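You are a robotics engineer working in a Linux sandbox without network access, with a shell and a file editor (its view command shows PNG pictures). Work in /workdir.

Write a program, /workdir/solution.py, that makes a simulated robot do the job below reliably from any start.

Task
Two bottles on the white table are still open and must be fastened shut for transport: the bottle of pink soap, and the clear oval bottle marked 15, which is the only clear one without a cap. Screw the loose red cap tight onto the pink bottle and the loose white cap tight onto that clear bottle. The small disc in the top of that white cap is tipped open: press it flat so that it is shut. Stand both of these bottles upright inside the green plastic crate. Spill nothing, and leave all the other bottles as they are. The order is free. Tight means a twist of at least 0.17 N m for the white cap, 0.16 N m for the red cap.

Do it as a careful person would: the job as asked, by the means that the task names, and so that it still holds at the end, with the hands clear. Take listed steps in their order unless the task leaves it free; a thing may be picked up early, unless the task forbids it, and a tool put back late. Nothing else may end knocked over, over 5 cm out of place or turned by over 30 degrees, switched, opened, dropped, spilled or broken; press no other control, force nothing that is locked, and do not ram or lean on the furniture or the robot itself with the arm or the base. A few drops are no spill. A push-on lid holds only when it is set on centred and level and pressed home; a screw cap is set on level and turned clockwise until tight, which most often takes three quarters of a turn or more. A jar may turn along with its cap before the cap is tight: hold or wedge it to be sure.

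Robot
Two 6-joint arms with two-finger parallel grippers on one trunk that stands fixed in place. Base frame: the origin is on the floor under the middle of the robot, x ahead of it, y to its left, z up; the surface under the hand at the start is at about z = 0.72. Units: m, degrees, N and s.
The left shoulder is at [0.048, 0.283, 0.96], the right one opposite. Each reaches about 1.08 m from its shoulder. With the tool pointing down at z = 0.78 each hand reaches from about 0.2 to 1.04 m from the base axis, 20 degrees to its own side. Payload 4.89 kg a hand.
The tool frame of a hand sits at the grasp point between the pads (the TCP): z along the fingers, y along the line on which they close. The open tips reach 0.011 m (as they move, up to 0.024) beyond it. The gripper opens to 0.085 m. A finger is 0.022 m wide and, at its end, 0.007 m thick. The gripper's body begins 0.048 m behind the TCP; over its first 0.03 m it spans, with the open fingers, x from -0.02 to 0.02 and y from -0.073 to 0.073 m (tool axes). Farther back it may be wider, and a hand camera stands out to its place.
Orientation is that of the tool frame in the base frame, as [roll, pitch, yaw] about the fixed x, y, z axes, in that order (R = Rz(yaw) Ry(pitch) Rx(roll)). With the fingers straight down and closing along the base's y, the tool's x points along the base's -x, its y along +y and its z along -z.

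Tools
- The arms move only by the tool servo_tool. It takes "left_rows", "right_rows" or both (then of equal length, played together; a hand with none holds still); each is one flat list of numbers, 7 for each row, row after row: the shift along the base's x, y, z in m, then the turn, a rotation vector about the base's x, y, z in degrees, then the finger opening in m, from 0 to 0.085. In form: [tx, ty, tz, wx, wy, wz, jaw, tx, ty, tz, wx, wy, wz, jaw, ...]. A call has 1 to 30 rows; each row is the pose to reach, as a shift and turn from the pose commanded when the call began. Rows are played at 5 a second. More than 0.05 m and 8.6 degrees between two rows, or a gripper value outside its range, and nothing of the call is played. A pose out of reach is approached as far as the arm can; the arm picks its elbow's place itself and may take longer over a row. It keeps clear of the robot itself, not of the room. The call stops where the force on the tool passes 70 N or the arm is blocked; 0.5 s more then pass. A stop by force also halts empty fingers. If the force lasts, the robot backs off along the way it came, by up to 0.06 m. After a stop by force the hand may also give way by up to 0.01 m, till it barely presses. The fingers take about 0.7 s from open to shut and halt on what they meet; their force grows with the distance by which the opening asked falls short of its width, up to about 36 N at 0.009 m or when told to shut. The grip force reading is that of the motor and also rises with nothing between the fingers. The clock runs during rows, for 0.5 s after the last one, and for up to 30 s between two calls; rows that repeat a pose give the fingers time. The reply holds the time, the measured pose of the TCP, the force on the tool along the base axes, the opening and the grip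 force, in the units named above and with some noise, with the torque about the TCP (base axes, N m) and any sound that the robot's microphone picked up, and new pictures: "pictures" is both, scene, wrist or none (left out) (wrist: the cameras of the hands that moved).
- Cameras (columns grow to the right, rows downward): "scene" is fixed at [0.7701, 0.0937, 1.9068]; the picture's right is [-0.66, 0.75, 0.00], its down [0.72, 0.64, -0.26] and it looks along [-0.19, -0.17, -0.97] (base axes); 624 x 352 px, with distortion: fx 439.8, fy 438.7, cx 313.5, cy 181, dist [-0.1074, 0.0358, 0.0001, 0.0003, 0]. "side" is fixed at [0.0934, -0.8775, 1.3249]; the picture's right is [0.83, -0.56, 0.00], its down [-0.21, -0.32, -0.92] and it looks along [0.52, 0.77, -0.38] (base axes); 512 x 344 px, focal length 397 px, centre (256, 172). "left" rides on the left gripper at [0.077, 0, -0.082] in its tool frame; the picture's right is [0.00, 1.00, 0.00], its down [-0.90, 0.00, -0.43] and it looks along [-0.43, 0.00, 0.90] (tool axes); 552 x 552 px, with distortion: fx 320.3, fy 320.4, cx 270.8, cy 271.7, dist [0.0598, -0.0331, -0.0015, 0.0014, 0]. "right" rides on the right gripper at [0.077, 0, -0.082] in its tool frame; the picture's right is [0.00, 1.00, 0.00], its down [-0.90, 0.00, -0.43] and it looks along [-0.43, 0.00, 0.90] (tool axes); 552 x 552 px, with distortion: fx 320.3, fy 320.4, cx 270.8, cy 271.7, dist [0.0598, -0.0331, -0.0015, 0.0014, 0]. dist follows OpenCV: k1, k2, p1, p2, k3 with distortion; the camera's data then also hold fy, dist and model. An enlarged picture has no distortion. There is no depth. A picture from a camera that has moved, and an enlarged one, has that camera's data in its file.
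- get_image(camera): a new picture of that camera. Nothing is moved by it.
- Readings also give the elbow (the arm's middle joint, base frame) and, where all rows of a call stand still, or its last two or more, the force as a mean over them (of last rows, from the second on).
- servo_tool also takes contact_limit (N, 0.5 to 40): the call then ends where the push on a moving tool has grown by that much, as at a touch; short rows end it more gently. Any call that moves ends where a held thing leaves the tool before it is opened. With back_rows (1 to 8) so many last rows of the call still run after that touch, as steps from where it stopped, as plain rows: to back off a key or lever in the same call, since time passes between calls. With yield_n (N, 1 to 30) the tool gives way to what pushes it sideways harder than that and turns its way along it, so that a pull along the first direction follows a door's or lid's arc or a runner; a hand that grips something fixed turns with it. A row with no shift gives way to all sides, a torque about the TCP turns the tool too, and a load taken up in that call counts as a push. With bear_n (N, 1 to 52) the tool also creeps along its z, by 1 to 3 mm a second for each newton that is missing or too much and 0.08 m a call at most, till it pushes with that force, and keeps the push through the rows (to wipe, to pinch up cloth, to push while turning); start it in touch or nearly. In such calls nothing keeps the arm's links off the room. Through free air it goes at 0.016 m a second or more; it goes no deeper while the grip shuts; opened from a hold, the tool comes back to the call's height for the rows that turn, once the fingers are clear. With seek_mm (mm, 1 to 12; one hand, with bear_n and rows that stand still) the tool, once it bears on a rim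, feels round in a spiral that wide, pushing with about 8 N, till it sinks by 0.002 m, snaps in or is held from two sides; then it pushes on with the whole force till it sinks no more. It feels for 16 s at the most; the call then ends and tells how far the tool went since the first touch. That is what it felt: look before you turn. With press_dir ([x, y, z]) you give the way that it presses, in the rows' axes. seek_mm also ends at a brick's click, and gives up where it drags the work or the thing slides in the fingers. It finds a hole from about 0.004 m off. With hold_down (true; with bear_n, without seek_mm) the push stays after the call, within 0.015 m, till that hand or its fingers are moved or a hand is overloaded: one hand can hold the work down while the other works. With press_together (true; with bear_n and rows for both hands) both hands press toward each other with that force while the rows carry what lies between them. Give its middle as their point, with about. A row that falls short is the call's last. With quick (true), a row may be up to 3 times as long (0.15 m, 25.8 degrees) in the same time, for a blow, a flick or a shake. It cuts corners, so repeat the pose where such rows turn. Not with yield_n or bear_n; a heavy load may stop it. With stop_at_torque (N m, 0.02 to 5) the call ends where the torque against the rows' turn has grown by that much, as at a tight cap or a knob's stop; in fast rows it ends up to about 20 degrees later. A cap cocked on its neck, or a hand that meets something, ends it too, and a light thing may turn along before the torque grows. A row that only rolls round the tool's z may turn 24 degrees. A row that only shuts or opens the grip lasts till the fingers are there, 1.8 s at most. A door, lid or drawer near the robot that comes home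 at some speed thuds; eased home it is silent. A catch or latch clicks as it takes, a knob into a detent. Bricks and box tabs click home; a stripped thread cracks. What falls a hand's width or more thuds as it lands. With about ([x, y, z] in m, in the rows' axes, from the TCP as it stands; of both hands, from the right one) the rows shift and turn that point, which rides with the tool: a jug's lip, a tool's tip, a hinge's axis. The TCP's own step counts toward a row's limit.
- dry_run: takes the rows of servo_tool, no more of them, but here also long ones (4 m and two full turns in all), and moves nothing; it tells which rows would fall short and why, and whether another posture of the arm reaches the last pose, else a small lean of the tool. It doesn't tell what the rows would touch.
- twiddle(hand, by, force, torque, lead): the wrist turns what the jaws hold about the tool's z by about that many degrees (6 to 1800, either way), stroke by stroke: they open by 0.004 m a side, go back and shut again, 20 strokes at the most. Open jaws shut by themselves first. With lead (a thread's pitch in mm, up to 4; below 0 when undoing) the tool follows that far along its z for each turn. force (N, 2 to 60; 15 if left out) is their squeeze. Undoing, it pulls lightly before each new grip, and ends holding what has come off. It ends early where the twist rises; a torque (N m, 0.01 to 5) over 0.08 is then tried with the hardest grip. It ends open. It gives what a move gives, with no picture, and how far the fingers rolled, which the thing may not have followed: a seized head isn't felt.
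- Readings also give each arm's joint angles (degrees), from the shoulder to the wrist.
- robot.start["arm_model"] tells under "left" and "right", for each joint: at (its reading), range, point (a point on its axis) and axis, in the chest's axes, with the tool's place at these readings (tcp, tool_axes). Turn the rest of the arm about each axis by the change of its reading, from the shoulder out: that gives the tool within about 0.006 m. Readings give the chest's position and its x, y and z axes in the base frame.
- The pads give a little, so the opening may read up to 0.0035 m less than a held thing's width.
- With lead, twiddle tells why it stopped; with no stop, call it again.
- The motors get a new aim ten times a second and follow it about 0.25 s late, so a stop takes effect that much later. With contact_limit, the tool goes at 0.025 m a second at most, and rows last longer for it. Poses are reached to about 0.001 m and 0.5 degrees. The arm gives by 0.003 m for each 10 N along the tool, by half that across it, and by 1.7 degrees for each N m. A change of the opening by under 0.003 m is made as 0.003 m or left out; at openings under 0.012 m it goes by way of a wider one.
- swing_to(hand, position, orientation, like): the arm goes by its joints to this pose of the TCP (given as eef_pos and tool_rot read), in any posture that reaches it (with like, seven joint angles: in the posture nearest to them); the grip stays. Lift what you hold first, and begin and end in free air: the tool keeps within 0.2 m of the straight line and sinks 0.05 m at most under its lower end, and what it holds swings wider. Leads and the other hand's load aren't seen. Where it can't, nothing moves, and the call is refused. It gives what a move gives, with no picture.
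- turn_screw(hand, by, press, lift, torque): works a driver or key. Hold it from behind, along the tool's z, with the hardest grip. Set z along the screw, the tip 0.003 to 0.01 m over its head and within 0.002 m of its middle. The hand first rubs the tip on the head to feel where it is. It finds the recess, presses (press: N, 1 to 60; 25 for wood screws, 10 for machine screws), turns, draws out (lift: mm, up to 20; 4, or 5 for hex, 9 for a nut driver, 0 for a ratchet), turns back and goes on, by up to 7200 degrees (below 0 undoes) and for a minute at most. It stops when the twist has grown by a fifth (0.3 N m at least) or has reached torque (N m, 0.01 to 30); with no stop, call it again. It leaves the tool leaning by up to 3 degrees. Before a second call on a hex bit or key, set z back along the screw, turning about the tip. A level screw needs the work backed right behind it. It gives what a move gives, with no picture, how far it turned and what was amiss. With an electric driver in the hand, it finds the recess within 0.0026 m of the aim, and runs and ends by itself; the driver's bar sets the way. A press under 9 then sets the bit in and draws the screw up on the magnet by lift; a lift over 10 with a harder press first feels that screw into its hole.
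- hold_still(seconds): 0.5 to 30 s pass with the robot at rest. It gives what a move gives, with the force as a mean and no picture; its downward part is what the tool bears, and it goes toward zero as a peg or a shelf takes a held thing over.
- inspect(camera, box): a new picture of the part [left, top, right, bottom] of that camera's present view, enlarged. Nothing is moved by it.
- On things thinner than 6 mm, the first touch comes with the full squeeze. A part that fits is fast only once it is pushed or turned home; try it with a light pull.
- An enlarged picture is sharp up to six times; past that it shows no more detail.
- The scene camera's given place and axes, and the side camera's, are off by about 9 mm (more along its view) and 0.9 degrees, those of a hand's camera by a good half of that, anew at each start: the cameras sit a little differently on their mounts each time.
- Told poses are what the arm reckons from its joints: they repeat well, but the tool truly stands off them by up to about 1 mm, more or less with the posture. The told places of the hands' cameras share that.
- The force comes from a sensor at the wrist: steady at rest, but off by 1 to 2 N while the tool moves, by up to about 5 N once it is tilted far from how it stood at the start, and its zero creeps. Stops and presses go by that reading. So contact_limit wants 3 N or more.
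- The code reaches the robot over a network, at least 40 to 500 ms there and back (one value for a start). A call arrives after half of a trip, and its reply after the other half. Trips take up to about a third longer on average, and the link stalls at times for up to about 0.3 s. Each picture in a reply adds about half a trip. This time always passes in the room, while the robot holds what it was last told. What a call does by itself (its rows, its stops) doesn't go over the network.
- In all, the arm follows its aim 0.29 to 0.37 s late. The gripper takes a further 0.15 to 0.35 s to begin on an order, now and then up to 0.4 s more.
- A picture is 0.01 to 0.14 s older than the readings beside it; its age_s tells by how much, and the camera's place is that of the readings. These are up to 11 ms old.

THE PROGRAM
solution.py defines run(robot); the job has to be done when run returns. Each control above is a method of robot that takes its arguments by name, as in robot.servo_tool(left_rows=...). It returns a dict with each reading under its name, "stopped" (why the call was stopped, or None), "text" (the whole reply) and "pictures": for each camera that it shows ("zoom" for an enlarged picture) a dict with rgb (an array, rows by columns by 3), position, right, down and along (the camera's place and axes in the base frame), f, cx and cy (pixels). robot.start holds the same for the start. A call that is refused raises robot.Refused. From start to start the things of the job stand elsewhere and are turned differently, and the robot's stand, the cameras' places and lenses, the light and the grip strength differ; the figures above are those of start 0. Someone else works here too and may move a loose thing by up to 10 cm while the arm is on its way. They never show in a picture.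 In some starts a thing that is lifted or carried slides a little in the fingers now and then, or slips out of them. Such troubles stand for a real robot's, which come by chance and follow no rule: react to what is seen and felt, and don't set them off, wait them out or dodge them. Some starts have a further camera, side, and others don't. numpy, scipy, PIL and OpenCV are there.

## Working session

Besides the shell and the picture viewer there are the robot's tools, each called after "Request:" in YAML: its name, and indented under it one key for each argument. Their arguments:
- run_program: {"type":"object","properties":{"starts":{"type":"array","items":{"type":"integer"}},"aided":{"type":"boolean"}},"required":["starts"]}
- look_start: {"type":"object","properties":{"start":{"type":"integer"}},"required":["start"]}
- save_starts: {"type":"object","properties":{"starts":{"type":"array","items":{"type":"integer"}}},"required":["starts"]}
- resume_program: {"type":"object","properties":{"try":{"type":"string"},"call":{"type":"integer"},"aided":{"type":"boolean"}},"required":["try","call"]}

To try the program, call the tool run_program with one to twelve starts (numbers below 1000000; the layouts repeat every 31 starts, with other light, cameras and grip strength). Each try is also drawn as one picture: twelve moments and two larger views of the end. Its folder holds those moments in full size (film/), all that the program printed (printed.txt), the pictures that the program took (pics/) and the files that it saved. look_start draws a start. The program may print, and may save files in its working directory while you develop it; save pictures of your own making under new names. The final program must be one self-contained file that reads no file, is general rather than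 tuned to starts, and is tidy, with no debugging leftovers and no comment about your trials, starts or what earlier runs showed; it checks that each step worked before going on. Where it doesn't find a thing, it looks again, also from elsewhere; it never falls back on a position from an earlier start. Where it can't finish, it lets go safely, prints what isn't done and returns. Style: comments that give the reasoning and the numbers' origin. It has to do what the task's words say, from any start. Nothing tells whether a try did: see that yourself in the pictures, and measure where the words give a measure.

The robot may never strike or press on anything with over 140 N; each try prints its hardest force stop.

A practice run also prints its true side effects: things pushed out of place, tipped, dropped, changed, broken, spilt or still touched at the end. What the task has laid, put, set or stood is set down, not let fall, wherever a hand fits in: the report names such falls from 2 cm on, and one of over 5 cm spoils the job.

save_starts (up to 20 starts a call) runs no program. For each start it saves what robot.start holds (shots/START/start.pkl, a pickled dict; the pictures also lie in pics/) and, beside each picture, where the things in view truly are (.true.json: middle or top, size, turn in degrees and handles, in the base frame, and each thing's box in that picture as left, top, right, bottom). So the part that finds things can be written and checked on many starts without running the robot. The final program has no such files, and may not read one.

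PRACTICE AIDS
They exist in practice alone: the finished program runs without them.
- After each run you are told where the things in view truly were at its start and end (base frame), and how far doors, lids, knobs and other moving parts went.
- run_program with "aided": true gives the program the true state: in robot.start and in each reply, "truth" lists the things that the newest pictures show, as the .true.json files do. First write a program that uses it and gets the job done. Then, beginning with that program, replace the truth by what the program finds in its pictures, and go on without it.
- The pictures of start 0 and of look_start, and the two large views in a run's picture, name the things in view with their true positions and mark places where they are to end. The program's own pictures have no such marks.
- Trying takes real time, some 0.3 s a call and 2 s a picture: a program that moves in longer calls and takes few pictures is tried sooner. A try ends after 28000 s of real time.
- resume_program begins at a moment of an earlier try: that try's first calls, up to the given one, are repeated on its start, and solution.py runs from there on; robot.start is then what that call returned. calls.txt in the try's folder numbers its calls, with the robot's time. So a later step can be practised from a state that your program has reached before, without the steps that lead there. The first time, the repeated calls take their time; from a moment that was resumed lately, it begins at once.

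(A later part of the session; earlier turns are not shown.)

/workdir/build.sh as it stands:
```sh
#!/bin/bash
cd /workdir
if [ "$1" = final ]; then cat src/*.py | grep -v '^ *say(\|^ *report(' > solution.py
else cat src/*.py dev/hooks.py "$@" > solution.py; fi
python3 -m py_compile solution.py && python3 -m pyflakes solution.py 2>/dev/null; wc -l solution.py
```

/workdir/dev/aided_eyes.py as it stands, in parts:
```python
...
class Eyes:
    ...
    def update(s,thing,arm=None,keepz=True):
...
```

Request:
run_program:
  starts: [212,213,214,215,216,217,218,219,220,221,222,223]

```text
start 212: the program ran to its end; ended at 494 s after 327 calls; force stops 0; side effects: none; picture: runs/032_start212/film.png
truly, at the start (base frame, m): pink soap bottle middle [0.544, 0.011, 0.792], turned -166.0 degrees; oil bottle middle [0.584, 0.322, 0.797], turned 122.0 degrees; first oil bottle press disc middle [0.5, 0.22, 0.745], turned to 22.0 degrees (shut 0.0, open 22.0); plastic crate middle [0.725, -0.352, 0.805], turned 93.0 degrees
truly, at the end (base frame, m): pink soap bottle middle [0.721, -0.283, 0.804], turned 23.0 degrees; oil bottle middle [0.728, -0.424, 0.809], turned -88.0 degrees; first oil bottle press disc middle [0.728, -0.424, 0.894], turned to 0.0 degrees (shut 0.0, open 22.0); plastic crate middle [0.725, -0.352, 0.805], turned 93.0 degrees
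truly, parts that move: first oil bottle press disc turns from 0 (shut) to 22 (open) degrees: 22 at the start, -0 to 22 on the way, 0 at the end; near sanitiser bottle press disc turns from 0 (shut) to 22 (open) degrees: 14 at the start, 14 to 14 on the way, 14 at the end; second empty oval bottle press disc turns from 0 (shut) to 22 (open) degrees: 0 at the start, 0 to 0 on the way, 0 at the end; first empty oval bottle press disc turns from 0 (shut) to 22 (open) degrees: 0 at the start, 0 to 0 on the way, 0 at the end; third oil bottle press disc turns from 0 (shut) to 22 (open) degrees: 0 at the start, 0 to 0 on the way, 0 at the end; eighth oil bottle press disc turns from 0 (shut) to 22 (open) degrees: 0 at the start, 0 to 0 on the way, 0 at the end; ninth oil bottle press disc turns from 0 (shut) to 22 (open) degrees: 0 at the start, 0 to 0 on the way, 0 at the end
Both bottles are shut and stand in the crate.

start 213: the program ran to its end; ended at 838 s after 471 calls; force stops 0; side effects: none; picture: runs/032_start213/film.png
truly, at the start (base frame, m): pink soap bottle middle [0.674, -0.028, 0.792], turned -49.0 degrees; oil bottle middle [0.448, 0.279, 0.797], turned 124.0 degrees; first oil bottle press disc middle [0.45, 0.17, 0.745], turned to 22.0 degrees (shut 0.0, open 22.0); plastic crate middle [0.651, -0.379, 0.805], turned -145.0 degrees; white cap middle [0.45, 0.17, 0.731], turned -90.0 degrees
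truly, at the end (base frame, m): pink soap bottle middle [0.709, -0.34, 0.804], turned 141.0 degrees; oil bottle middle [0.593, -0.418, 0.809], turned 91.0 degrees; first oil bottle press disc middle [0.593, -0.418, 0.894], turned to 0.7 degrees (shut 0.0, open 22.0); plastic crate middle [0.651, -0.379, 0.805], turned -145.0 degrees; white cap middle [0.593, -0.418, 0.88], turned 160.0 degrees
truly, parts that move: first oil bottle press disc turns from 0 (shut) to 22 (open) degrees: 22 at the start, -0 to 22 on the way, 0.7 at the end; third oil bottle press disc turns from 0 (shut) to 22 (open) degrees: 0 at the start, 0 to 0 on the way, 0 at the end; second oil bottle press disc turns from 0 (shut) to 22 (open) degrees: 0 at the start, 0 to 0 on the way, 0 at the end; far sanitiser bottle press disc turns from 0 (shut) to 22 (open) degrees: 0 at the start, 0 to 0 on the way, 0 at the end; eighth oil bottle press disc turns from 0 (shut) to 22 (open) degrees: 0 at the start, 0 to 0 on the way, 0 at the end; near sanitiser bottle press disc turns from 0 (shut) to 22 (open) degrees: 14 at the start, 14 to 14 on the way, 14 at the end; ninth oil bottle press disc turns from 0 (shut) to 22 (open) degrees: 0 at the start, 0 to 0 on the way, 0 at the end
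Going on from a fresh look, since the oval bottle did not come up with its cap.
Both bottles are shut and stand in the crate.

start 214: the program ran to its end; ended at 549 s after 331 calls; force stops 0; side effects: none; picture: runs/032_start214/film.png
truly, at the start (base frame, m): pink soap bottle middle [0.632, 0.184, 0.792], turned 24.0 degrees; oil bottle middle [0.622, 0.284, 0.797], turned 109.0 degrees; first oil bottle press disc middle [0.45, 0.27, 0.745], turned to 22.0 degrees (shut 0.0, open 22.0); plastic crate middle [0.597, -0.167, 0.805], turned -75.0 degrees
truly, at the end (base frame, m): pink soap bottle middle [0.574, -0.099, 0.804], turned -143.0 degrees; oil bottle middle [0.606, -0.233, 0.809], turned -90.0 degrees; first oil bottle press disc middle [0.606, -0.233, 0.894], turned to 0.0 degrees (shut 0.0, open 22.0); plastic crate middle [0.597, -0.167, 0.805], turned -75.0 degrees
truly, parts that move: first oil bottle press disc turns from 0 (shut) to 22 (open) degrees: 22 at the start, -0 to 22 on the way, 0 at the end; second oil bottle press disc turns from 0 (shut) to 22 (open) degrees: 0 at the start, 0 to 0 on the way, 0 at the end; third oil bottle press disc turns from 0 (shut) to 22 (open) degrees: 0 at the start, 0 to 0 on the way, 0 at the end; near sanitiser bottle press disc turns from 0 (shut) to 22 (open) degrees: 14 at the start, 14 to 14 on the way, 14 at the end; far sanitiser bottle press disc turns from 0 (shut) to 22 (open) degrees: 0 at the start, 0 to 0 on the way, 0 at the end
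Both bottles are shut and stand in the crate.

start 215: the program ran to its end; ended at 510 s after 324 calls; force stops 0; side effects: none; picture: runs/032_start215/film.png
truly, at the start (base frame, m): pink soap bottle middle [0.526, 0.001, 0.792], turned 1.0 degrees; oil bottle middle [0.44, 0.134, 0.797], turned 14.0 degrees; first oil bottle press disc middle [0.45, 0.22, 0.745], turned to 22.0 degrees (shut 0.0, open 22.0); plastic crate middle [0.562, -0.252, 0.805], turned -175.0 degrees; near sanitiser bottle press disc middle [0.961, 0.322, 0.882], turned to 14.0 degrees (shut 0.0, open 22.0); white cap middle [0.962, 0.322, 0.868], turned -52.0 degrees; maroon rag middle [0.817, 0.23, 0.731], its own corners [[0.777, 0.368, 0.721], [0.701, 0.143, 0.727], [0.876, 0.132, 0.724], [0.911, 0.28, 0.725]], 63% lying open; white cap middle [0.45, 0.22, 0.731], turned -90.0 degrees; second oil bottle press disc middle [0.959, 0.11, 0.882], turned to 0.0 degrees (shut 0.0, open 22.0); white cap middle [0.959, 0.11, 0.868], turned -107.0 degrees; sanitiser bottle middle [0.962, 0.322, 0.797], turned -52.0 degrees
truly, at the end (base frame, m): pink soap bottle middle [0.631, -0.244, 0.804], turned -167.0 degrees; oil bottle middle [0.491, -0.256, 0.809], turned -86.0 degrees; first oil bottle press disc middle [0.491, -0.256, 0.894], turned to 0.0 degrees (shut 0.0, open 22.0); plastic crate middle [0.562, -0.252, 0.805], turned -175.0 degrees
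truly, parts that move: first oil bottle press disc turns from 0 (shut) to 22 (open) degrees: 22 at the start, 0 to 22 on the way, 0 at the end; near sanitiser bottle press disc turns from 0 (shut) to 22 (open) degrees: 14 at the start, 14 to 14 on the way, 14 at the end; second oil bottle press disc turns from 0 (shut) to 22 (open) degrees: 0 at the start, 0 to 0 on the way, 0 at the end; third oil bottle press disc turns from 0 (shut) to 22 (open) degrees: 0 at the start, 0 to 0 on the way, 0 at the end; eighth oil bottle press disc turns from 0 (shut) to 22 (open) degrees: 0 at the start, 0 to 0 on the way, 0 at the end
Both bottles are shut and stand in the crate.

start 216: the program ran to its end; ended at 489 s after 328 calls; force stops 0; side effects: none; picture: runs/032_start216/film.png
truly, at the start (base frame, m): pink soap bottle middle [0.6, 0.108, 0.792], turned -43.0 degrees; oil bottle middle [0.523, 0.405, 0.797], turned -166.0 degrees; first oil bottle press disc middle [0.5, 0.27, 0.745], turned to 22.0 degrees (shut 0.0, open 22.0); plastic crate middle [0.679, -0.155, 0.805], turned -86.0 degrees; red cap middle [0.51, 0.13, 0.73], turned -90.0 degrees
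truly, at the end (base frame, m): pink soap bottle middle [0.675, -0.087, 0.804], turned 147.0 degrees; oil bottle middle [0.684, -0.226, 0.809], turned 88.0 degrees; first oil bottle press disc middle [0.684, -0.226, 0.894], turned to 0.4 degrees (shut 0.0, open 22.0); plastic crate middle [0.679, -0.155, 0.805], turned -86.0 degrees
truly, parts that move: first oil bottle press disc turns from 0 (shut) to 22 (open) degrees: 22 at the start, -0 to 22 on the way, 0.4 at the end; third oil bottle press disc turns from 0 (shut) to 22 (open) degrees: 0 at the start, 0 to 0 on the way, 0 at the end; second oil bottle press disc turns from 0 (shut) to 22 (open) degrees: 0 at the start, 0 to 0 on the way, 0 at the end; eighth oil bottle press disc turns from 0 (shut) to 22 (open) degrees: 0 at the start, 0 to 0 on the way, 0 at the end; far sanitiser bottle press disc turns from 0 (shut) to 22 (open) degrees: 0 at the start, 0 to 0 on the way, 0 at the end
Both bottles are shut and stand in the crate.

start 217: the program ran to its end; ended at 678 s after 431 calls; force stops 0; side effects: none; picture: runs/032_start217/film.png
truly, at the start (base frame, m): pink soap bottle middle [0.676, 0.056, 0.792], turned 94.0 degrees; oil bottle middle [0.443, 0.268, 0.797], turned 116.0 degrees; first oil bottle press disc middle [0.5, 0.22, 0.745], turned to 22.0 degrees (shut 0.0, open 22.0); plastic crate middle [0.676, -0.277, 0.805], turned 20.0 degrees; red cap middle [0.51, 0.08, 0.73], turned -90.0 degrees
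truly, at the end (base frame, m): pink soap bottle middle [0.741, -0.258, 0.804], turned -76.0 degrees; oil bottle middle [0.609, -0.299, 0.809], turned -90.0 degrees; first oil bottle press disc middle [0.609, -0.299, 0.894], turned to 0.0 degrees (shut 0.0, open 22.0); plastic crate middle [0.676, -0.277, 0.805], turned 20.0 degrees
truly, parts that move: first oil bottle press disc turns from 0 (shut) to 22 (open) degrees: 22 at the start, -0 to 22 on the way, 0 at the end; third oil bottle press disc turns from 0 (shut) to 22 (open) degrees: 0 at the start, 0 to 0 on the way, 0 at the end; second oil bottle press disc turns from 0 (shut) to 22 (open) degrees: 0 at the start, 0 to 0 on the way, 0 at the end; far sanitiser bottle press disc turns from 0 (shut) to 22 (open) degrees: 0 at the start, 0 to 0 on the way, 0 at the end; near sanitiser bottle press disc turns from 0 (shut) to 22 (open) degrees: 14 at the start, 14 to 14 on the way, 14 at the end; eighth oil bottle press disc turns from 0 (shut) to 22 (open) degrees: 0 at the start, 0 to 0 on the way, 0 at the end; ninth oil bottle press disc turns from 0 (shut) to 22 (open) degrees: 0 at the start, 0 to 0 on the way, 0 at the end
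Going on from a fresh look, since the left arm stopped in row 2 (left hand): the held thing left the tool; the commanded pose is now the measured one.
Going on from a fresh look, since the left arm stopped in row 5 (left hand): the held thing left the tool; the commanded pose is now the measured one.
Both bottles are shut and stand in the crate.

start 218: the program ran to its end; ended at 466 s after 326 calls; force stops 0; side effects: none; picture: runs/032_start218/film.png
truly, at the start (base frame, m): pink soap bottle middle [0.676, 0.071, 0.792], turned 64.0 degrees; oil bottle middle [0.654, 0.41, 0.797], turned -9.0 degrees; first oil bottle press disc middle [0.5, 0.22, 0.745], turned to 22.0 degrees (shut 0.0, open 22.0); plastic crate middle [0.601, -0.344, 0.805], turned 177.0 degrees
truly, at the end (base frame, m): pink soap bottle middle [0.668, -0.352, 0.804], turned -104.0 degrees; oil bottle middle [0.527, -0.34, 0.809], turned 95.0 degrees; first oil bottle press disc middle [0.527, -0.34, 0.894], turned to 0.0 degrees (shut 0.0, open 22.0); plastic crate middle [0.601, -0.344, 0.805], turned 177.0 degrees; white cap middle [0.527, -0.34, 0.88], turned -52.0 degrees
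truly, parts that move: first oil bottle press disc turns from 0 (shut) to 22 (open) degrees: 22 at the start, -0 to 22 on the way, 0 at the end; second oil bottle press disc turns from 0 (shut) to 22 (open) degrees: 0 at the start, 0 to 0 on the way, 0 at the end; third oil bottle press disc turns from 0 (shut) to 22 (open) degrees: 0 at the start, 0 to 0 on the way, 0 at the end; far sanitiser bottle press disc turns from 0 (shut) to 22 (open) degrees: 0 at the start, 0 to 0 on the way, 0 at the end; near sanitiser bottle press disc turns from 0 (shut) to 22 (open) degrees: 14 at the start, 14 to 14 on the way, 14 at the end
Both bottles are shut and stand in the crate.

start 219: the program ran to its end; ended at 504 s after 306 calls; force stops 0; side effects: none; picture: runs/032_start219/film.png
truly, at the start (base frame, m): pink soap bottle middle [0.547, 0.194, 0.792], turned 136.0 degrees; oil bottle middle [0.446, 0.155, 0.797], turned -63.0 degrees; first oil bottle press disc middle [0.4, 0.22, 0.745], turned to 22.0 degrees (shut 0.0, open 22.0); plastic crate middle [0.514, -0.213, 0.805], turned -134.0 degrees; near sanitiser bottle press disc middle [0.911, 0.322, 0.882], turned to 14.0 degrees (shut 0.0, open 22.0); white cap middle [0.912, 0.322, 0.868], turned -52.0 degrees; maroon rag middle [0.767, 0.23, 0.731], its own corners [[0.727, 0.368, 0.721], [0.651, 0.143, 0.727], [0.826, 0.132, 0.724], [0.861, 0.28, 0.725]], 63% lying open; white cap middle [0.4, 0.22, 0.731], turned -90.0 degrees
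truly, at the end (base frame, m): pink soap bottle middle [0.563, -0.159, 0.804], turned -30.0 degrees; oil bottle middle [0.465, -0.26, 0.809], turned 93.0 degrees; first oil bottle press disc middle [0.465, -0.26, 0.894], turned to 0.0 degrees (shut 0.0, open 22.0); plastic crate middle [0.514, -0.213, 0.805], turned -134.0 degrees; white cap middle [0.465, -0.26, 0.88], turned -28.0 degrees
truly, parts that move: first oil bottle press disc turns from 0 (shut) to 22 (open) degrees: 22 at the start, -0 to 22 on the way, 0 at the end; near sanitiser bottle press disc turns from 0 (shut) to 22 (open) degrees: 14 at the start, 14 to 14 on the way, 14 at the end; second oil bottle press disc turns from 0 (shut) to 22 (open) degrees: 0 at the start, 0 to 0 on the way, 0 at the end; third oil bottle press disc turns from 0 (shut) to 22 (open) degrees: 0 at the start, 0 to 0 on the way, 0 at the end; fourth oil bottle press disc turns from 0 (shut) to 22 (open) degrees: 0 at the start, 0 to 0 on the way, 0 at the end; eighth oil bottle press disc turns from 0 (shut) to 22 (open) degrees: 0 at the start, 0 to 0 on the way, 0 at the end; far sanitiser bottle press disc turns from 0 (shut) to 22 (open) degrees: 0 at the start, 0 to 0 on the way, 0 at the end
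Both bottles are shut and stand in the crate.

start 220: the program ran to its end; ended at 672 s after 399 calls; force stops 0; side effects: none; picture: runs/032_start220/film.png
truly, at the start (base frame, m): pink soap bottle middle [0.654, 0.319, 0.792], turned 165.0 degrees; oil bottle middle [0.698, 0.439, 0.797], turned 140.0 degrees; first oil bottle press disc middle [0.5, 0.22, 0.745], turned to 22.0 degrees (shut 0.0, open 22.0); plastic crate middle [0.582, -0.337, 0.805], turned -83.0 degrees; white cap middle [0.5, 0.22, 0.731], turned -90.0 degrees
truly, at the end (base frame, m): pink soap bottle middle [0.569, -0.269, 0.804], turned -2.0 degrees; oil bottle middle [0.587, -0.407, 0.809], turned -88.0 degrees; first oil bottle press disc middle [0.587, -0.407, 0.894], turned to 0.1 degrees (shut 0.0, open 22.0); plastic crate middle [0.582, -0.337, 0.805], turned -83.0 degrees; white cap middle [0.587, -0.407, 0.88], turned -23.0 degrees
truly, parts that move: first oil bottle press disc turns from 0 (shut) to 22 (open) degrees: 22 at the start, -0 to 22 on the way, 0.1 at the end; near sanitiser bottle press disc turns from 0 (shut) to 22 (open) degrees: 14 at the start, 14 to 14 on the way, 14 at the end; second oil bottle press disc turns from 0 (shut) to 22 (open) degrees: 0 at the start, 0 to 0 on the way, 0 at the end; fourth oil bottle press disc turns from 0 (shut) to 22 (open) degrees: 0 at the start, 0 to 0 on the way, 0 at the end
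Going on from a fresh look, since the left arm stopped in row 6 (left hand): the held thing left the tool; the commanded pose is now the measured one.
Both bottles are shut and stand in the crate.

start 221: the program ran to its end; ended at 548 s after 332 calls; force stops 0; side effects: none; picture: runs/032_start221/film.png
truly, at the start (base frame, m): pink soap bottle middle [0.704, 0.273, 0.792], turned 69.0 degrees; oil bottle middle [0.589, 0.185, 0.797], turned -125.0 degrees; first oil bottle press disc middle [0.5, 0.22, 0.745], turned to 22.0 degrees (shut 0.0, open 22.0); plastic crate middle [0.635, -0.177, 0.805], turned -5.0 degrees
truly, at the end (base frame, m): pink soap bottle middle [0.705, -0.185, 0.804], turned -104.0 degrees; oil bottle middle [0.567, -0.171, 0.809], turned 100.0 degrees; first oil bottle press disc middle [0.567, -0.171, 0.894], turned to 0.4 degrees (shut 0.0, open 22.0); plastic crate middle [0.635, -0.177, 0.805], turned -5.0 degrees
truly, parts that move: first oil bottle press disc turns from 0 (shut) to 22 (open) degrees: 22 at the start, -0 to 22 on the way, 0.4 at the end; near sanitiser bottle press disc turns from 0 (shut) to 22 (open) degrees: 14 at the start, 14 to 14 on the way, 14 at the end; second oil bottle press disc turns from 0 (shut) to 22 (open) degrees: 0 at the start, 0 to 0 on the way, 0 at the end; fourth oil bottle press disc turns from 0 (shut) to 22 (open) degrees: 0 at the start, 0 to 0 on the way, 0 at the end; third oil bottle press disc turns from 0 (shut) to 22 (open) degrees: 0 at the start, 0 to 0 on the way, 0 at the end; eighth oil bottle press disc turns from 0 (shut) to 22 (open) degrees: 0 at the start, 0 to 0 on the way, 0 at the end; far sanitiser bottle press disc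 turns from 0 (shut) to 22 (open) degrees: 0 at the start, 0 to 0 on the way, 0 at the end; ninth oil bottle press disc turns from 0 (shut) to 22 (open) degrees: 0 at the start, 0 to 0 on the way, 0 at the end
Both bottles are shut and stand in the crate.

start 222: the program ran to its end; ended at 694 s after 429 calls; force stops 0; side effects: none; picture: runs/032_start222/film.png
truly, at the start (base frame, m): pink soap bottle middle [0.599, 0.09, 0.792], turned 120.0 degrees; oil bottle middle [0.546, 0.347, 0.797], turned -98.0 degrees; first oil bottle press disc middle [0.4, 0.17, 0.745], turned to 22.0 degrees (shut 0.0, open 22.0); plastic crate middle [0.471, -0.364, 0.805], turned -76.0 degrees
truly, at the end (base frame, m): pink soap bottle middle [0.489, -0.435, 0.804], turned -119.0 degrees; oil bottle middle [0.452, -0.296, 0.809], turned 86.0 degrees; first oil bottle press disc middle [0.452, -0.296, 0.894], turned to 0.0 degrees (shut 0.0, open 22.0); plastic crate middle [0.471, -0.364, 0.805], turned -76.0 degrees; red cap middle [0.489, -0.435, 0.87], turned -40.0 degrees; white cap middle [0.452, -0.296, 0.88], turned 34.0 degrees
truly, parts that move: first oil bottle press disc turns from 0 (shut) to 22 (open) degrees: 22 at the start, -0 to 22 on the way, 0 at the end; second oil bottle press disc turns from 0 (shut) to 22 (open) degrees: 0 at the start, 0 to 0 on the way, 0 at the end; third oil bottle press disc turns from 0 (shut) to 22 (open) degrees: 0 at the start, 0 to 0 on the way, 0 at the end; near sanitiser bottle press disc turns from 0 (shut) to 22 (open) degrees: 14 at the start, 14 to 14 on the way, 14 at the end; far sanitiser bottle press disc turns from 0 (shut) to 22 (open) degrees: 0 at the start, 0 to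 0 on the way, 0 at the end; fifth oil bottle press disc turns from 0 (shut) to 22 (open) degrees: 0 at the start, 0 to 0 on the way, 0 at the end; eighth oil bottle press disc turns from 0 (shut) to 22 (open) degrees: 0 at the start, 0 to 0 on the way, 0 at the end
Going on from a fresh look, since the right arm stopped in row 8 (right hand): the held thing left the tool; the commanded pose is now the measured one.
Both bottles are shut and stand in the crate.

start 223: the program ran to its end; ended at 840 s after 498 calls; force stops 0; side effects: none; picture: runs/032_start223/film.png
truly, at the start (base frame, m): pink soap bottle middle [0.527, 0.041, 0.792], turned -13.0 degrees; oil bottle middle [0.656, 0.383, 0.797], turned 9.0 degrees; first oil bottle press disc middle [0.45, 0.17, 0.745], turned to 22.0 degrees (shut 0.0, open 22.0); plastic crate middle [0.518, -0.27, 0.805], turned -90.0 degrees
truly, at the end (base frame, m): pink soap bottle middle [0.521, -0.199, 0.804], turned 179.0 degrees; oil bottle middle [0.519, -0.339, 0.809], turned 89.0 degrees; first oil bottle press disc middle [0.519, -0.339, 0.894], turned to 0.0 degrees (shut 0.0, open 22.0); plastic crate middle [0.518, -0.27, 0.805], turned -90.0 degrees; white cap middle [0.519, -0.339, 0.88], turned -71.0 degrees
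truly, parts that move: first oil bottle press disc turns from 0 (shut) to 22 (open) degrees: 22 at the start, -0 to 22 on the way, 0 at the end; second oil bottle press disc turns from 0 (shut) to 22 (open) degrees: 0 at the start, 0 to 0 on the way, 0 at the end; third oil bottle press disc turns from 0 (shut) to 22 (open) degrees: 0 at the start, 0 to 0 on the way, 0 at the end; near sanitiser bottle press disc turns from 0 (shut) to 22 (open) degrees: 14 at the start, 14 to 14 on the way, 14 at the end; fourth oil bottle press disc turns from 0 (shut) to 22 (open) degrees: 0 at the start, 0 to 0 on the way, 0 at the end
Going on from a fresh look, since the right arm stopped in row 5 (right hand): the held thing left the tool; the commanded pose is now the measured one.
Both bottles are shut and stand in the crate.
```

```bash
cd /workdir; cmp solution.py dev/good_028.py && echo same; python3 - <<'E'
for n in (213,):
    L=[l.split() for l in open(f'runs/032_start{n}/calls.txt')]; L=[(int(l[0]),float(l[1]),l[3]) for l in L if l[0].isdigit()]
    print(' '.join(f'{a}:{t:.0f}{c[0]}' for a,t,c in L[95:330]))
E
ls runs/032_start213/film runs/032_start213/pics | head -30 | tr '\n' ' '
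```

```text
same
96:152s 97:153s 98:156s 99:158s 100:160s 101:161s 102:164s 103:164i 104:165s 105:168s 106:170s 107:174s 108:176s 109:178s 110:178i 111:180s 112:183s 113:184i 114:185s 115:188s 116:190s 117:194s 118:197s 119:198s 120:199i 121:202s 122:204s 123:205s 124:207s 125:208s 126:208i 127:210s 128:212s 129:215s 130:216s 131:218s 132:220s 133:221s 134:223s 135:225s 136:226s 137:229s 138:230s 139:232s 140:235s 141:235i 142:235i 143:238s 144:239s 145:242s 146:244s 147:244i 148:246s 149:248s 150:251s 151:257s 152:259s 153:259i 154:261s 155:262i 156:264s 157:264i 158:267s 159:268s 160:272s 161:272i 162:274s 163:276s 164:278s 165:279s 166:281s 167:282s 168:284s 169:285s 170:287s 171:288s 172:289i 173:291s 174:292s 175:293s 176:296s 177:298s 178:300s 179:302s 180:303s 181:304s 182:306s 183:308s 184:309s 185:311s 186:314s 187:315s 188:317s 189:318s 190:320s 191:322s 192:323s 193:325s 194:325i 195:327s 196:328i 197:330s 198:330i 199:333s 200:335s 201:336s 202:340s 203:345s 204:348s 205:349i 206:351s 207:351i 208:357s 209:360s 210:361s 211:363s 212:364s 213:364i 214:366s 215:368s 216:370s 217:371s 218:373s 219:375s 220:376s 221:378s 222:379s 223:380s 224:382s 225:384s 226:386s 227:387s 228:392s 229:396s 230:399s 231:399i 232:402s 233:402i 234:405s 235:407s 236:408i 237:410s 238:410i 239:413s 240:413i 241:415s 242:415i 243:420s 244:422s 245:422i 246:425s 247:425i 248:427s 249:428i 250:432s 251:433i 252:435s 253:435i 254:438s 255:438i 256:442s 257:444s 258:444i 259:446s 260:448s 261:450s 262:454s 263:456s 264:458s 265:460s 266:461s 267:462s 268:462i 269:464s 270:468s 271:468i 272:469s 273:472s 274:473s 275:478s 276:480s 277:481s 278:483s 279:484s 280:485s 281:485i 282:488s 283:490s 284:492s 285:493s 286:494s 287:495i 288:496s 289:498s 290:500s 291:502s 292:503s 293:505s 294:507s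 295:508s 296:511s 297:512s 298:514s 299:516s 300:518s 301:521s 302:521i 303:521i 304:523s 305:525s 306:527s 307:529s 308:530i 309:531s 310:534s 311:536s 312:539s 313:544s 314:544i 315:546s 316:548s 317:550s 318:552s 319:553s 320:555s 321:556s 322:558s 323:559i 324:561s 325:562s 326:563s 327:566s 328:568s 329:570s 330:571s
runs/032_start213/film: 00_0s.png 01_38s.png 02_73s.png 03_101s.png 04_144s.png 05_202s.png 06_287s.png 07_399s.png 08_548s.png 09_640s.png 10_749s.png 11_838s.png  runs/032_start213/pics: 000_left.json 000_left.png 000_right.json 000_right.png 000_scene.json 000_scene.png 000_side.json 000_side.png 005_zoom.json 005_zoom.png 007_zoom.json 007_zoom.png 010_zoom.json 010_zoom.png 012_zoom.json 
```

View /workdir/runs/032_start213/film.png

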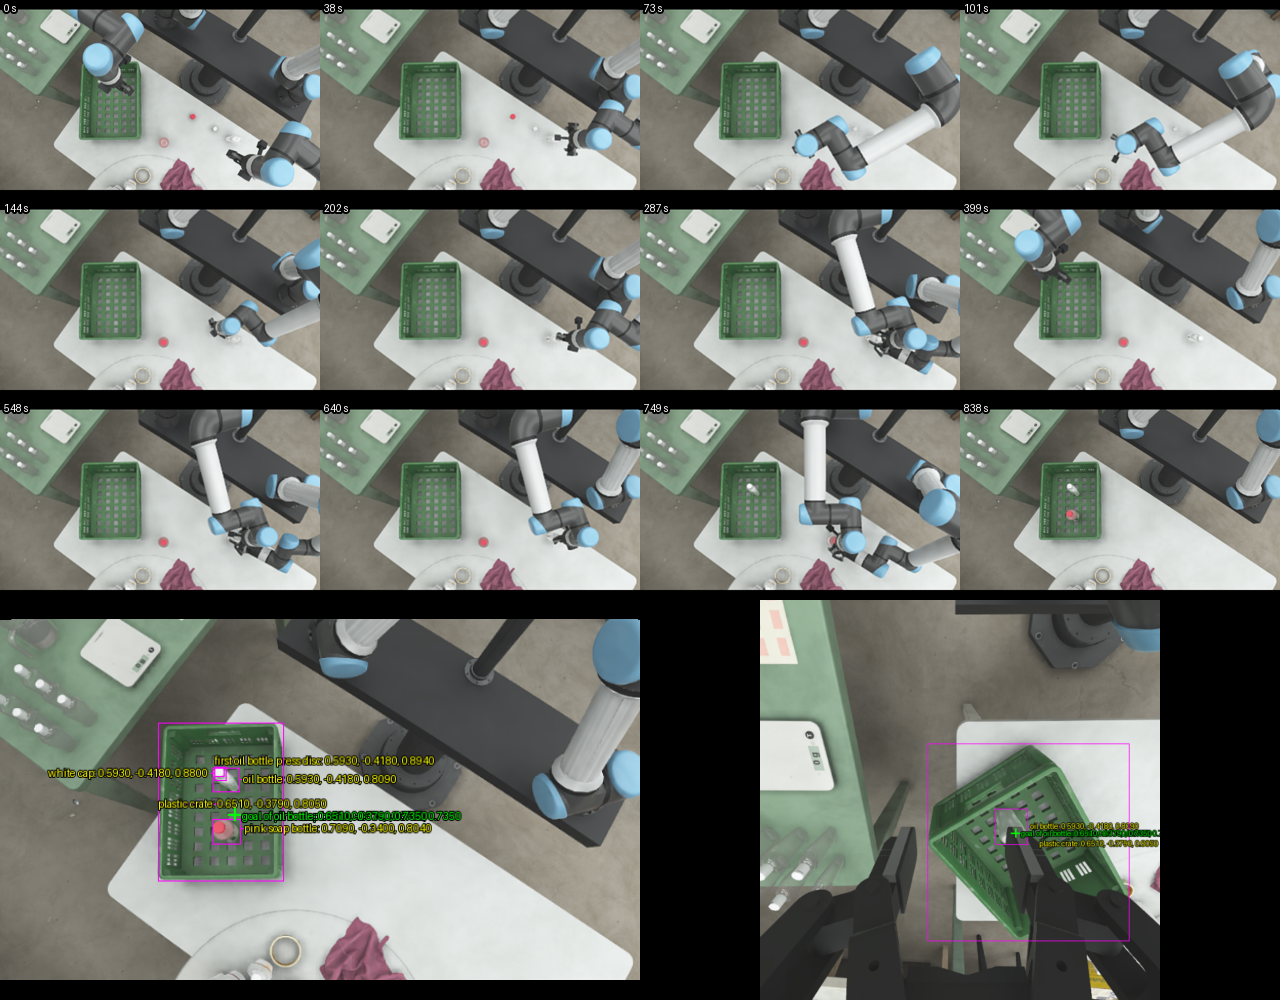

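View /workdir/runs/032_start223/film.png

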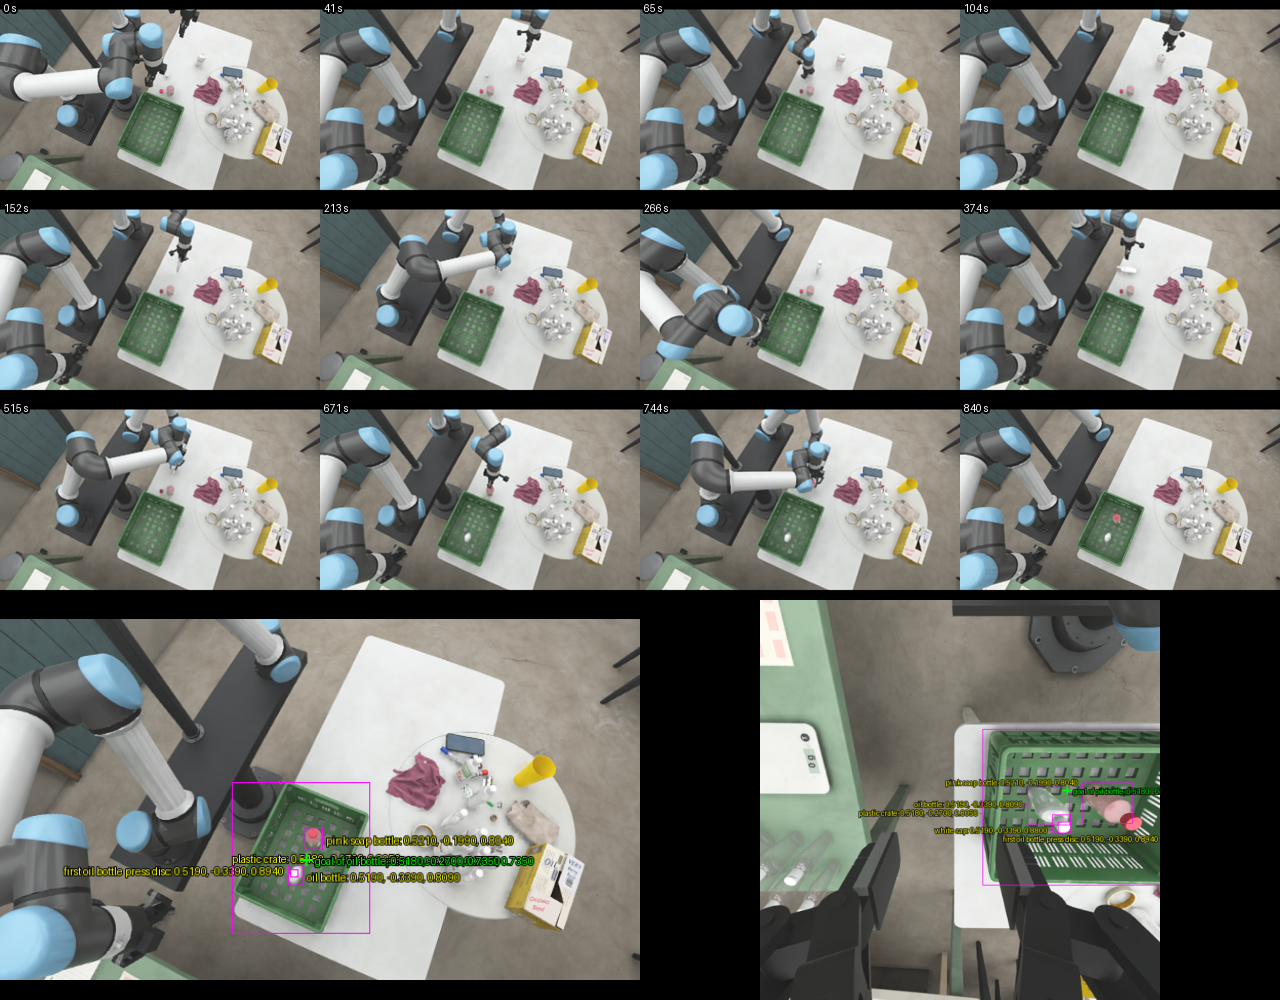

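```bash
cd /workdir; cat > dev/weigh_alone.py <<'E'
import numpy as np
def run(robot):
    S=dict(robot.start); held=S['right_gripper_width']<0.04; j=[0.0 if held else S['right_gripper_width']]
    print('t',S['t'],'pos',S['right_eef_pos'],'w',S['right_gripper_width'],'F',S['right_force'])
    def play(dz,n=4):
        S.update(robot.servo_tool(right_rows=[0,0,float(dz),0,0,0,min(j[0],0.085)]*n)); return S['right_force'][2]
    def series(tag):
        print(tag,'up 3',[play(0.003) for _ in range(4)],'still',[play(0.0) for _ in range(3)],'down 3',[play(-0.003) for _ in range(4)],
              'hold',robot.hold_still(seconds=2)['right_force'][2],'z',S['right_eef_pos'][2])
    series('held' if held else 'empty')
    if held:
        play(-0.006); play(-0.007); j[0]=0.05; play(0); play(0.004); series('empty, same place'); play(0.04); play(0.04); series('empty, higher')
    else:
        series('empty again')
E
cp dev/weigh_alone.py solution.py
```

```text
(no output)
```

Request:
resume_program:
  try: "032_start213"
  call: 220

```text
start 213: the program ran to its end; ended at 454 s after 42 calls; force stops 0; side effects: none; picture: runs/033_start213/film.png
truly, at the start (base frame, m): pink soap bottle middle [0.674, -0.028, 0.792], turned -49.0 degrees; oil bottle middle [0.448, 0.279, 0.797], turned 124.0 degrees; first oil bottle press disc middle [0.45, 0.17, 0.745], turned to 22.0 degrees (shut 0.0, open 22.0); plastic crate middle [0.651, -0.379, 0.805], turned -145.0 degrees; white cap middle [0.45, 0.17, 0.731], turned -90.0 degrees
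truly, at the end (base frame, m): pink soap bottle middle [0.674, -0.031, 0.792], turned 142.0 degrees; oil bottle middle [0.444, 0.28, 0.797], turned -85.0 degrees; first oil bottle press disc middle [0.444, 0.28, 0.882], turned to 0.0 degrees (shut 0.0, open 22.0); plastic crate middle [0.651, -0.379, 0.805], turned -145.0 degrees; white cap middle [0.444, 0.28, 0.868], turned -13.0 degrees; red cap middle [0.674, -0.031, 0.858], turned 34.0 degrees
truly, parts that move: first oil bottle press disc turns from 0 (shut) to 22 (open) degrees: 22 at the start, -0 to 22 on the way, 0 at the end; third oil bottle press disc turns from 0 (shut) to 22 (open) degrees: 0 at the start, 0 to 0 on the way, 0 at the end; second oil bottle press disc turns from 0 (shut) to 22 (open) degrees: 0 at the start, 0 to 0 on the way, 0 at the end; far sanitiser bottle press disc turns from 0 (shut) to 22 (open) degrees: 0 at the start, 0 to 0 on the way, 0 at the end; eighth oil bottle press disc turns from 0 (shut) to 22 (open) degrees: 0 at the start, 0 to 0 on the way, 0 at the end
t 376.3 pos [0.4492, 0.275, 0.9029] w 0.0256 F [0.4, -0.1, -1.6]
held up 3 [-1.3, -1.6, -1.3, -1.7] still [-2.0, -1.8, -1.5] down 3 [-0.8, -0.5, -0.5, -0.5] hold -0.1 z 0.9029
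empty, same place up 3 [0.5, 0.5, 0.1, 0.3] still [0.5, 0.5, 0.6] down 3 [1.3, 1.2, 1.2, 0.9] hold 0.9 z 0.8936
empty, higher up 3 [0.3, 0.3, 0.2, 0.4] still [0.4, 0.5, 0.6] down 3 [0.9, 0.7, 0.6, 1.0] hold 1.1 z 0.974
```

Request:
resume_program:
  try: "032_start213"
  call: 211

```text
start 213: the program ran to its end; ended at 407 s after 24 calls; force stops 0; side effects: none; picture: runs/034_start213/film.png
truly, at the start (base frame, m): pink soap bottle middle [0.674, -0.028, 0.792], turned -49.0 degrees; oil bottle middle [0.448, 0.279, 0.797], turned 124.0 degrees; first oil bottle press disc middle [0.45, 0.17, 0.745], turned to 22.0 degrees (shut 0.0, open 22.0); plastic crate middle [0.651, -0.379, 0.805], turned -145.0 degrees; white cap middle [0.45, 0.17, 0.731], turned -90.0 degrees
truly, at the end (base frame, m): pink soap bottle middle [0.674, -0.031, 0.792], turned 142.0 degrees; oil bottle middle [0.448, 0.275, 0.797], turned -86.0 degrees; first oil bottle press disc middle [0.448, 0.275, 0.882], turned to 0.0 degrees (shut 0.0, open 22.0); plastic crate middle [0.651, -0.379, 0.805], turned -145.0 degrees; white cap middle [0.448, 0.275, 0.868], turned -14.0 degrees; red cap middle [0.674, -0.031, 0.858], turned 34.0 degrees; maroon rag middle [0.817, 0.179, 0.731], its own corners [[0.777, 0.318, 0.721], [0.701, 0.093, 0.727], [0.876, 0.082, 0.724], [0.911, 0.23, 0.725]], 63% lying open
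truly, parts that move: first oil bottle press disc turns from 0 (shut) to 22 (open) degrees: 22 at the start, -0 to 22 on the way, 0 at the end; third oil bottle press disc turns from 0 (shut) to 22 (open) degrees: 0 at the start, 0 to 0 on the way, 0 at the end; second oil bottle press disc turns from 0 (shut) to 22 (open) degrees: 0 at the start, 0 to 0 on the way, 0 at the end; far sanitiser bottle press disc turns from 0 (shut) to 22 (open) degrees: 0 at the start, 0 to 0 on the way, 0 at the end; eighth oil bottle press disc turns from 0 (shut) to 22 (open) degrees: 0 at the start, 0 to 0 on the way, 0 at the end
t 363.0 pos [0.4508, 0.2752, 0.9694] w 0.0501 F [0.1, -0.3, 0.2]
empty up 3 [0.5, 0.1, 0.3, 0.3] still [0.4, 0.3, 0.2] down 3 [0.8, 1.0, 1.1, 0.6] hold 1.0 z 0.9689
empty again up 3 [0.7, 0.3, 0.7, 0.4] still [0.3, 0.2, 0.4] down 3 [0.7, 0.9, 1.0, 1.0] hold 0.8 z 0.9691
```

```bash
cd /workdir; ./build.sh final; cmp solution.py dev/good_028.py && echo "real program restored"
```

```text
1555 solution.py
real program restored
```

```bash
cd /workdir; cat > solution.py <<'E'
def run(robot):
    S=dict(robot.start); held=S['right_gripper_width']<0.04; j=0.0 if held else 0.05
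    print('t',S['t'],'pos',S['right_eef_pos'],'w',S['right_gripper_width'],'F',S['right_force'])
    for dz,n in ([(0.004,1)] if held else [])+[(0.003,4)]*5:
        S.update(robot.servo_tool(right_rows=[0,0,dz,0,0,0,j]*n)); print(S['t'],S['right_eef_pos'],S['right_force'])
E
```

```text
(no output)
```

Request:
resume_program:
  try: "032_start213"
  call: 216

```text
start 213: the program ran to its end; ended at 380 s after 6 calls; force stops 0; side effects: oil/cap is still touched; picture: runs/035_start213/film.png
truly, at the start (base frame, m): pink soap bottle middle [0.674, -0.028, 0.792], turned -49.0 degrees; oil bottle middle [0.448, 0.279, 0.797], turned 124.0 degrees; first oil bottle press disc middle [0.45, 0.17, 0.745], turned to 22.0 degrees (shut 0.0, open 22.0); plastic crate middle [0.651, -0.379, 0.805], turned -145.0 degrees; white cap middle [0.45, 0.17, 0.731], turned -90.0 degrees
truly, at the end (base frame, m): pink soap bottle middle [0.674, -0.031, 0.792], turned 142.0 degrees; oil bottle middle [0.449, 0.275, 0.816], turned -86.0 degrees; first oil bottle press disc middle [0.449, 0.275, 0.901], turned to 0.0 degrees (shut 0.0, open 22.0); plastic crate middle [0.651, -0.379, 0.805], turned -145.0 degrees; white cap middle [0.449, 0.275, 0.887], turned -14.0 degrees; red cap middle [0.674, -0.031, 0.858], turned 34.0 degrees; maroon rag middle [0.817, 0.179, 0.731], its own corners [[0.777, 0.318, 0.721], [0.701, 0.093, 0.727], [0.876, 0.082, 0.724], [0.911, 0.23, 0.725]], 63% lying open
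truly, parts that move: first oil bottle press disc turns from 0 (shut) to 22 (open) degrees: 22 at the start, 0 to 22 on the way, 0 at the end
t 370.1 pos [0.4494, 0.2752, 0.8902] w 0.0256 F [0.1, -0.1, 1.2]
371.2 [0.4492, 0.2751, 0.8938] [0.5, -0.3, -1.1]
372.9 [0.4492, 0.2753, 0.8972] [0.1, -0.2, -1.5]
374.6 [0.4494, 0.2754, 0.8995] [0.3, 0.1, -1.4]
376.3 [0.4495, 0.2754, 0.9031] [0.4, -0.4, -1.7]
378.0 [0.4493, 0.2751, 0.9056] [0.7, -0.1, -1.3]
379.8 [0.4493, 0.2753, 0.9089] [0.5, -0.3, -1.6]
```

Request:
resume_program:
  try: "032_start213"
  call: 208

```text
start 213: the program ran to its end; ended at 367 s after 5 calls; force stops 0; side effects: none; picture: runs/036_start213/film.png
truly, at the start (base frame, m): pink soap bottle middle [0.674, -0.028, 0.792], turned -49.0 degrees; oil bottle middle [0.448, 0.279, 0.797], turned 124.0 degrees; first oil bottle press disc middle [0.45, 0.17, 0.745], turned to 22.0 degrees (shut 0.0, open 22.0); plastic crate middle [0.651, -0.379, 0.805], turned -145.0 degrees; white cap middle [0.45, 0.17, 0.731], turned -90.0 degrees
truly, at the end (base frame, m): pink soap bottle middle [0.674, -0.031, 0.792], turned 142.0 degrees; oil bottle middle [0.448, 0.275, 0.797], turned -86.0 degrees; first oil bottle press disc middle [0.448, 0.275, 0.882], turned to 0.0 degrees (shut 0.0, open 22.0); plastic crate middle [0.651, -0.379, 0.805], turned -145.0 degrees; white cap middle [0.448, 0.275, 0.868], turned -14.0 degrees; red cap middle [0.674, -0.031, 0.858], turned 34.0 degrees; maroon rag middle [0.817, 0.179, 0.731], its own corners [[0.777, 0.318, 0.721], [0.701, 0.093, 0.727], [0.876, 0.082, 0.724], [0.911, 0.23, 0.725]], 63% lying open
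truly, parts that move: first oil bottle press disc turns from 0 (shut) to 22 (open) degrees: 22 at the start, -0 to 22 on the way, 0 at the end; third oil bottle press disc turns from 0 (shut) to 22 (open) degrees: 0 at the start, 0 to 0 on the way, 0 at the end; second oil bottle press disc turns from 0 (shut) to 22 (open) degrees: 0 at the start, 0 to 0 on the way, 0 at the end; far sanitiser bottle press disc turns from 0 (shut) to 22 (open) degrees: 0 at the start, 0 to 0 on the way, 0 at the end; eighth oil bottle press disc turns from 0 (shut) to 22 (open) degrees: 0 at the start, 0 to 0 on the way, 0 at the end
t 356.8 pos [0.4511, 0.2746, 0.9604] w 0.0501 F [0.9, -0.5, 1.2]
359.5 [0.4508, 0.2754, 0.9632] [0.2, -0.2, 0.5]
361.3 [0.4506, 0.2754, 0.9663] [0.3, -0.4, 0.5]
363.0 [0.4507, 0.2755, 0.9692] [0.1, -0.3, 0.2]
364.8 [0.4507, 0.2755, 0.9721] [-0.1, -0.2, 0.5]
366.5 [0.4506, 0.2753, 0.975] [0.5, -0.4, 0.1]
```

```bash
cd /workdir; ./build.sh final; cmp solution.py dev/good_028.py && echo "real program restored"
```

```text
1555 solution.py
real program restored
```

```bash
cd /workdir; cat > solution.py <<'E'
def run(robot):
    S=robot.start; print('t',S['t'],'pos',S['right_eef_pos'],'F',S['right_force'])
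    for camera in ('right','scene'):
        print([(t['name'],t['centre']) for t in robot.get_image(camera=camera)['truth'] if t['centre'][0]<0.6 and t['centre'][1]>0.2])
E
```

```text
(no output)
```

Request:
resume_program:
  try: "032_start213"
  call: 220
  aided: true

```text
start 213: the program ran to its end; ended at 377 s after 2 calls; force stops 0; side effects: oil/cap is still touched; picture: runs/037_start213/film.png
truly, at the start (base frame, m): pink soap bottle middle [0.674, -0.028, 0.792], turned -49.0 degrees; oil bottle middle [0.448, 0.279, 0.797], turned 124.0 degrees; first oil bottle press disc middle [0.45, 0.17, 0.745], turned to 22.0 degrees (shut 0.0, open 22.0); plastic crate middle [0.651, -0.379, 0.805], turned -145.0 degrees; white cap middle [0.45, 0.17, 0.731], turned -90.0 degrees
truly, at the end (base frame, m): pink soap bottle middle [0.674, -0.031, 0.792], turned 142.0 degrees; oil bottle middle [0.447, 0.277, 0.802], turned -85.0 degrees; first oil bottle press disc middle [0.45, 0.275, 0.887], turned to 0.0 degrees (shut 0.0, open 22.0); plastic crate middle [0.651, -0.379, 0.805], turned -145.0 degrees; white cap middle [0.449, 0.275, 0.873], turned -13.0 degrees; red cap middle [0.674, -0.031, 0.858], turned 34.0 degrees; maroon rag middle [0.817, 0.179, 0.731], its own corners [[0.777, 0.318, 0.721], [0.701, 0.093, 0.727], [0.876, 0.082, 0.724], [0.911, 0.23, 0.725]], 63% lying open
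truly, parts that move: first oil bottle press disc turns from 0 (shut) to 22 (open) degrees: 22 at the start, 0 to 22 on the way, 0 at the end
t 376.3 pos [0.4492, 0.275, 0.9029] F [0.4, -0.1, -1.6]
[('oil bottle', [0.447, 0.277, 0.803]), ('first oil bottle press disc', [0.45, 0.275, 0.887]), ('white cap', [0.449, 0.275, 0.873])]
[('oil bottle', [0.447, 0.277, 0.802]), ('first oil bottle press disc', [0.45, 0.275, 0.887]), ('white cap', [0.449, 0.275, 0.873])]
```

```bash
cd /workdir; ./build.sh final; cmp solution.py dev/good_028.py && echo "real program restored"
```

```text
1555 solution.py
real program restored
```

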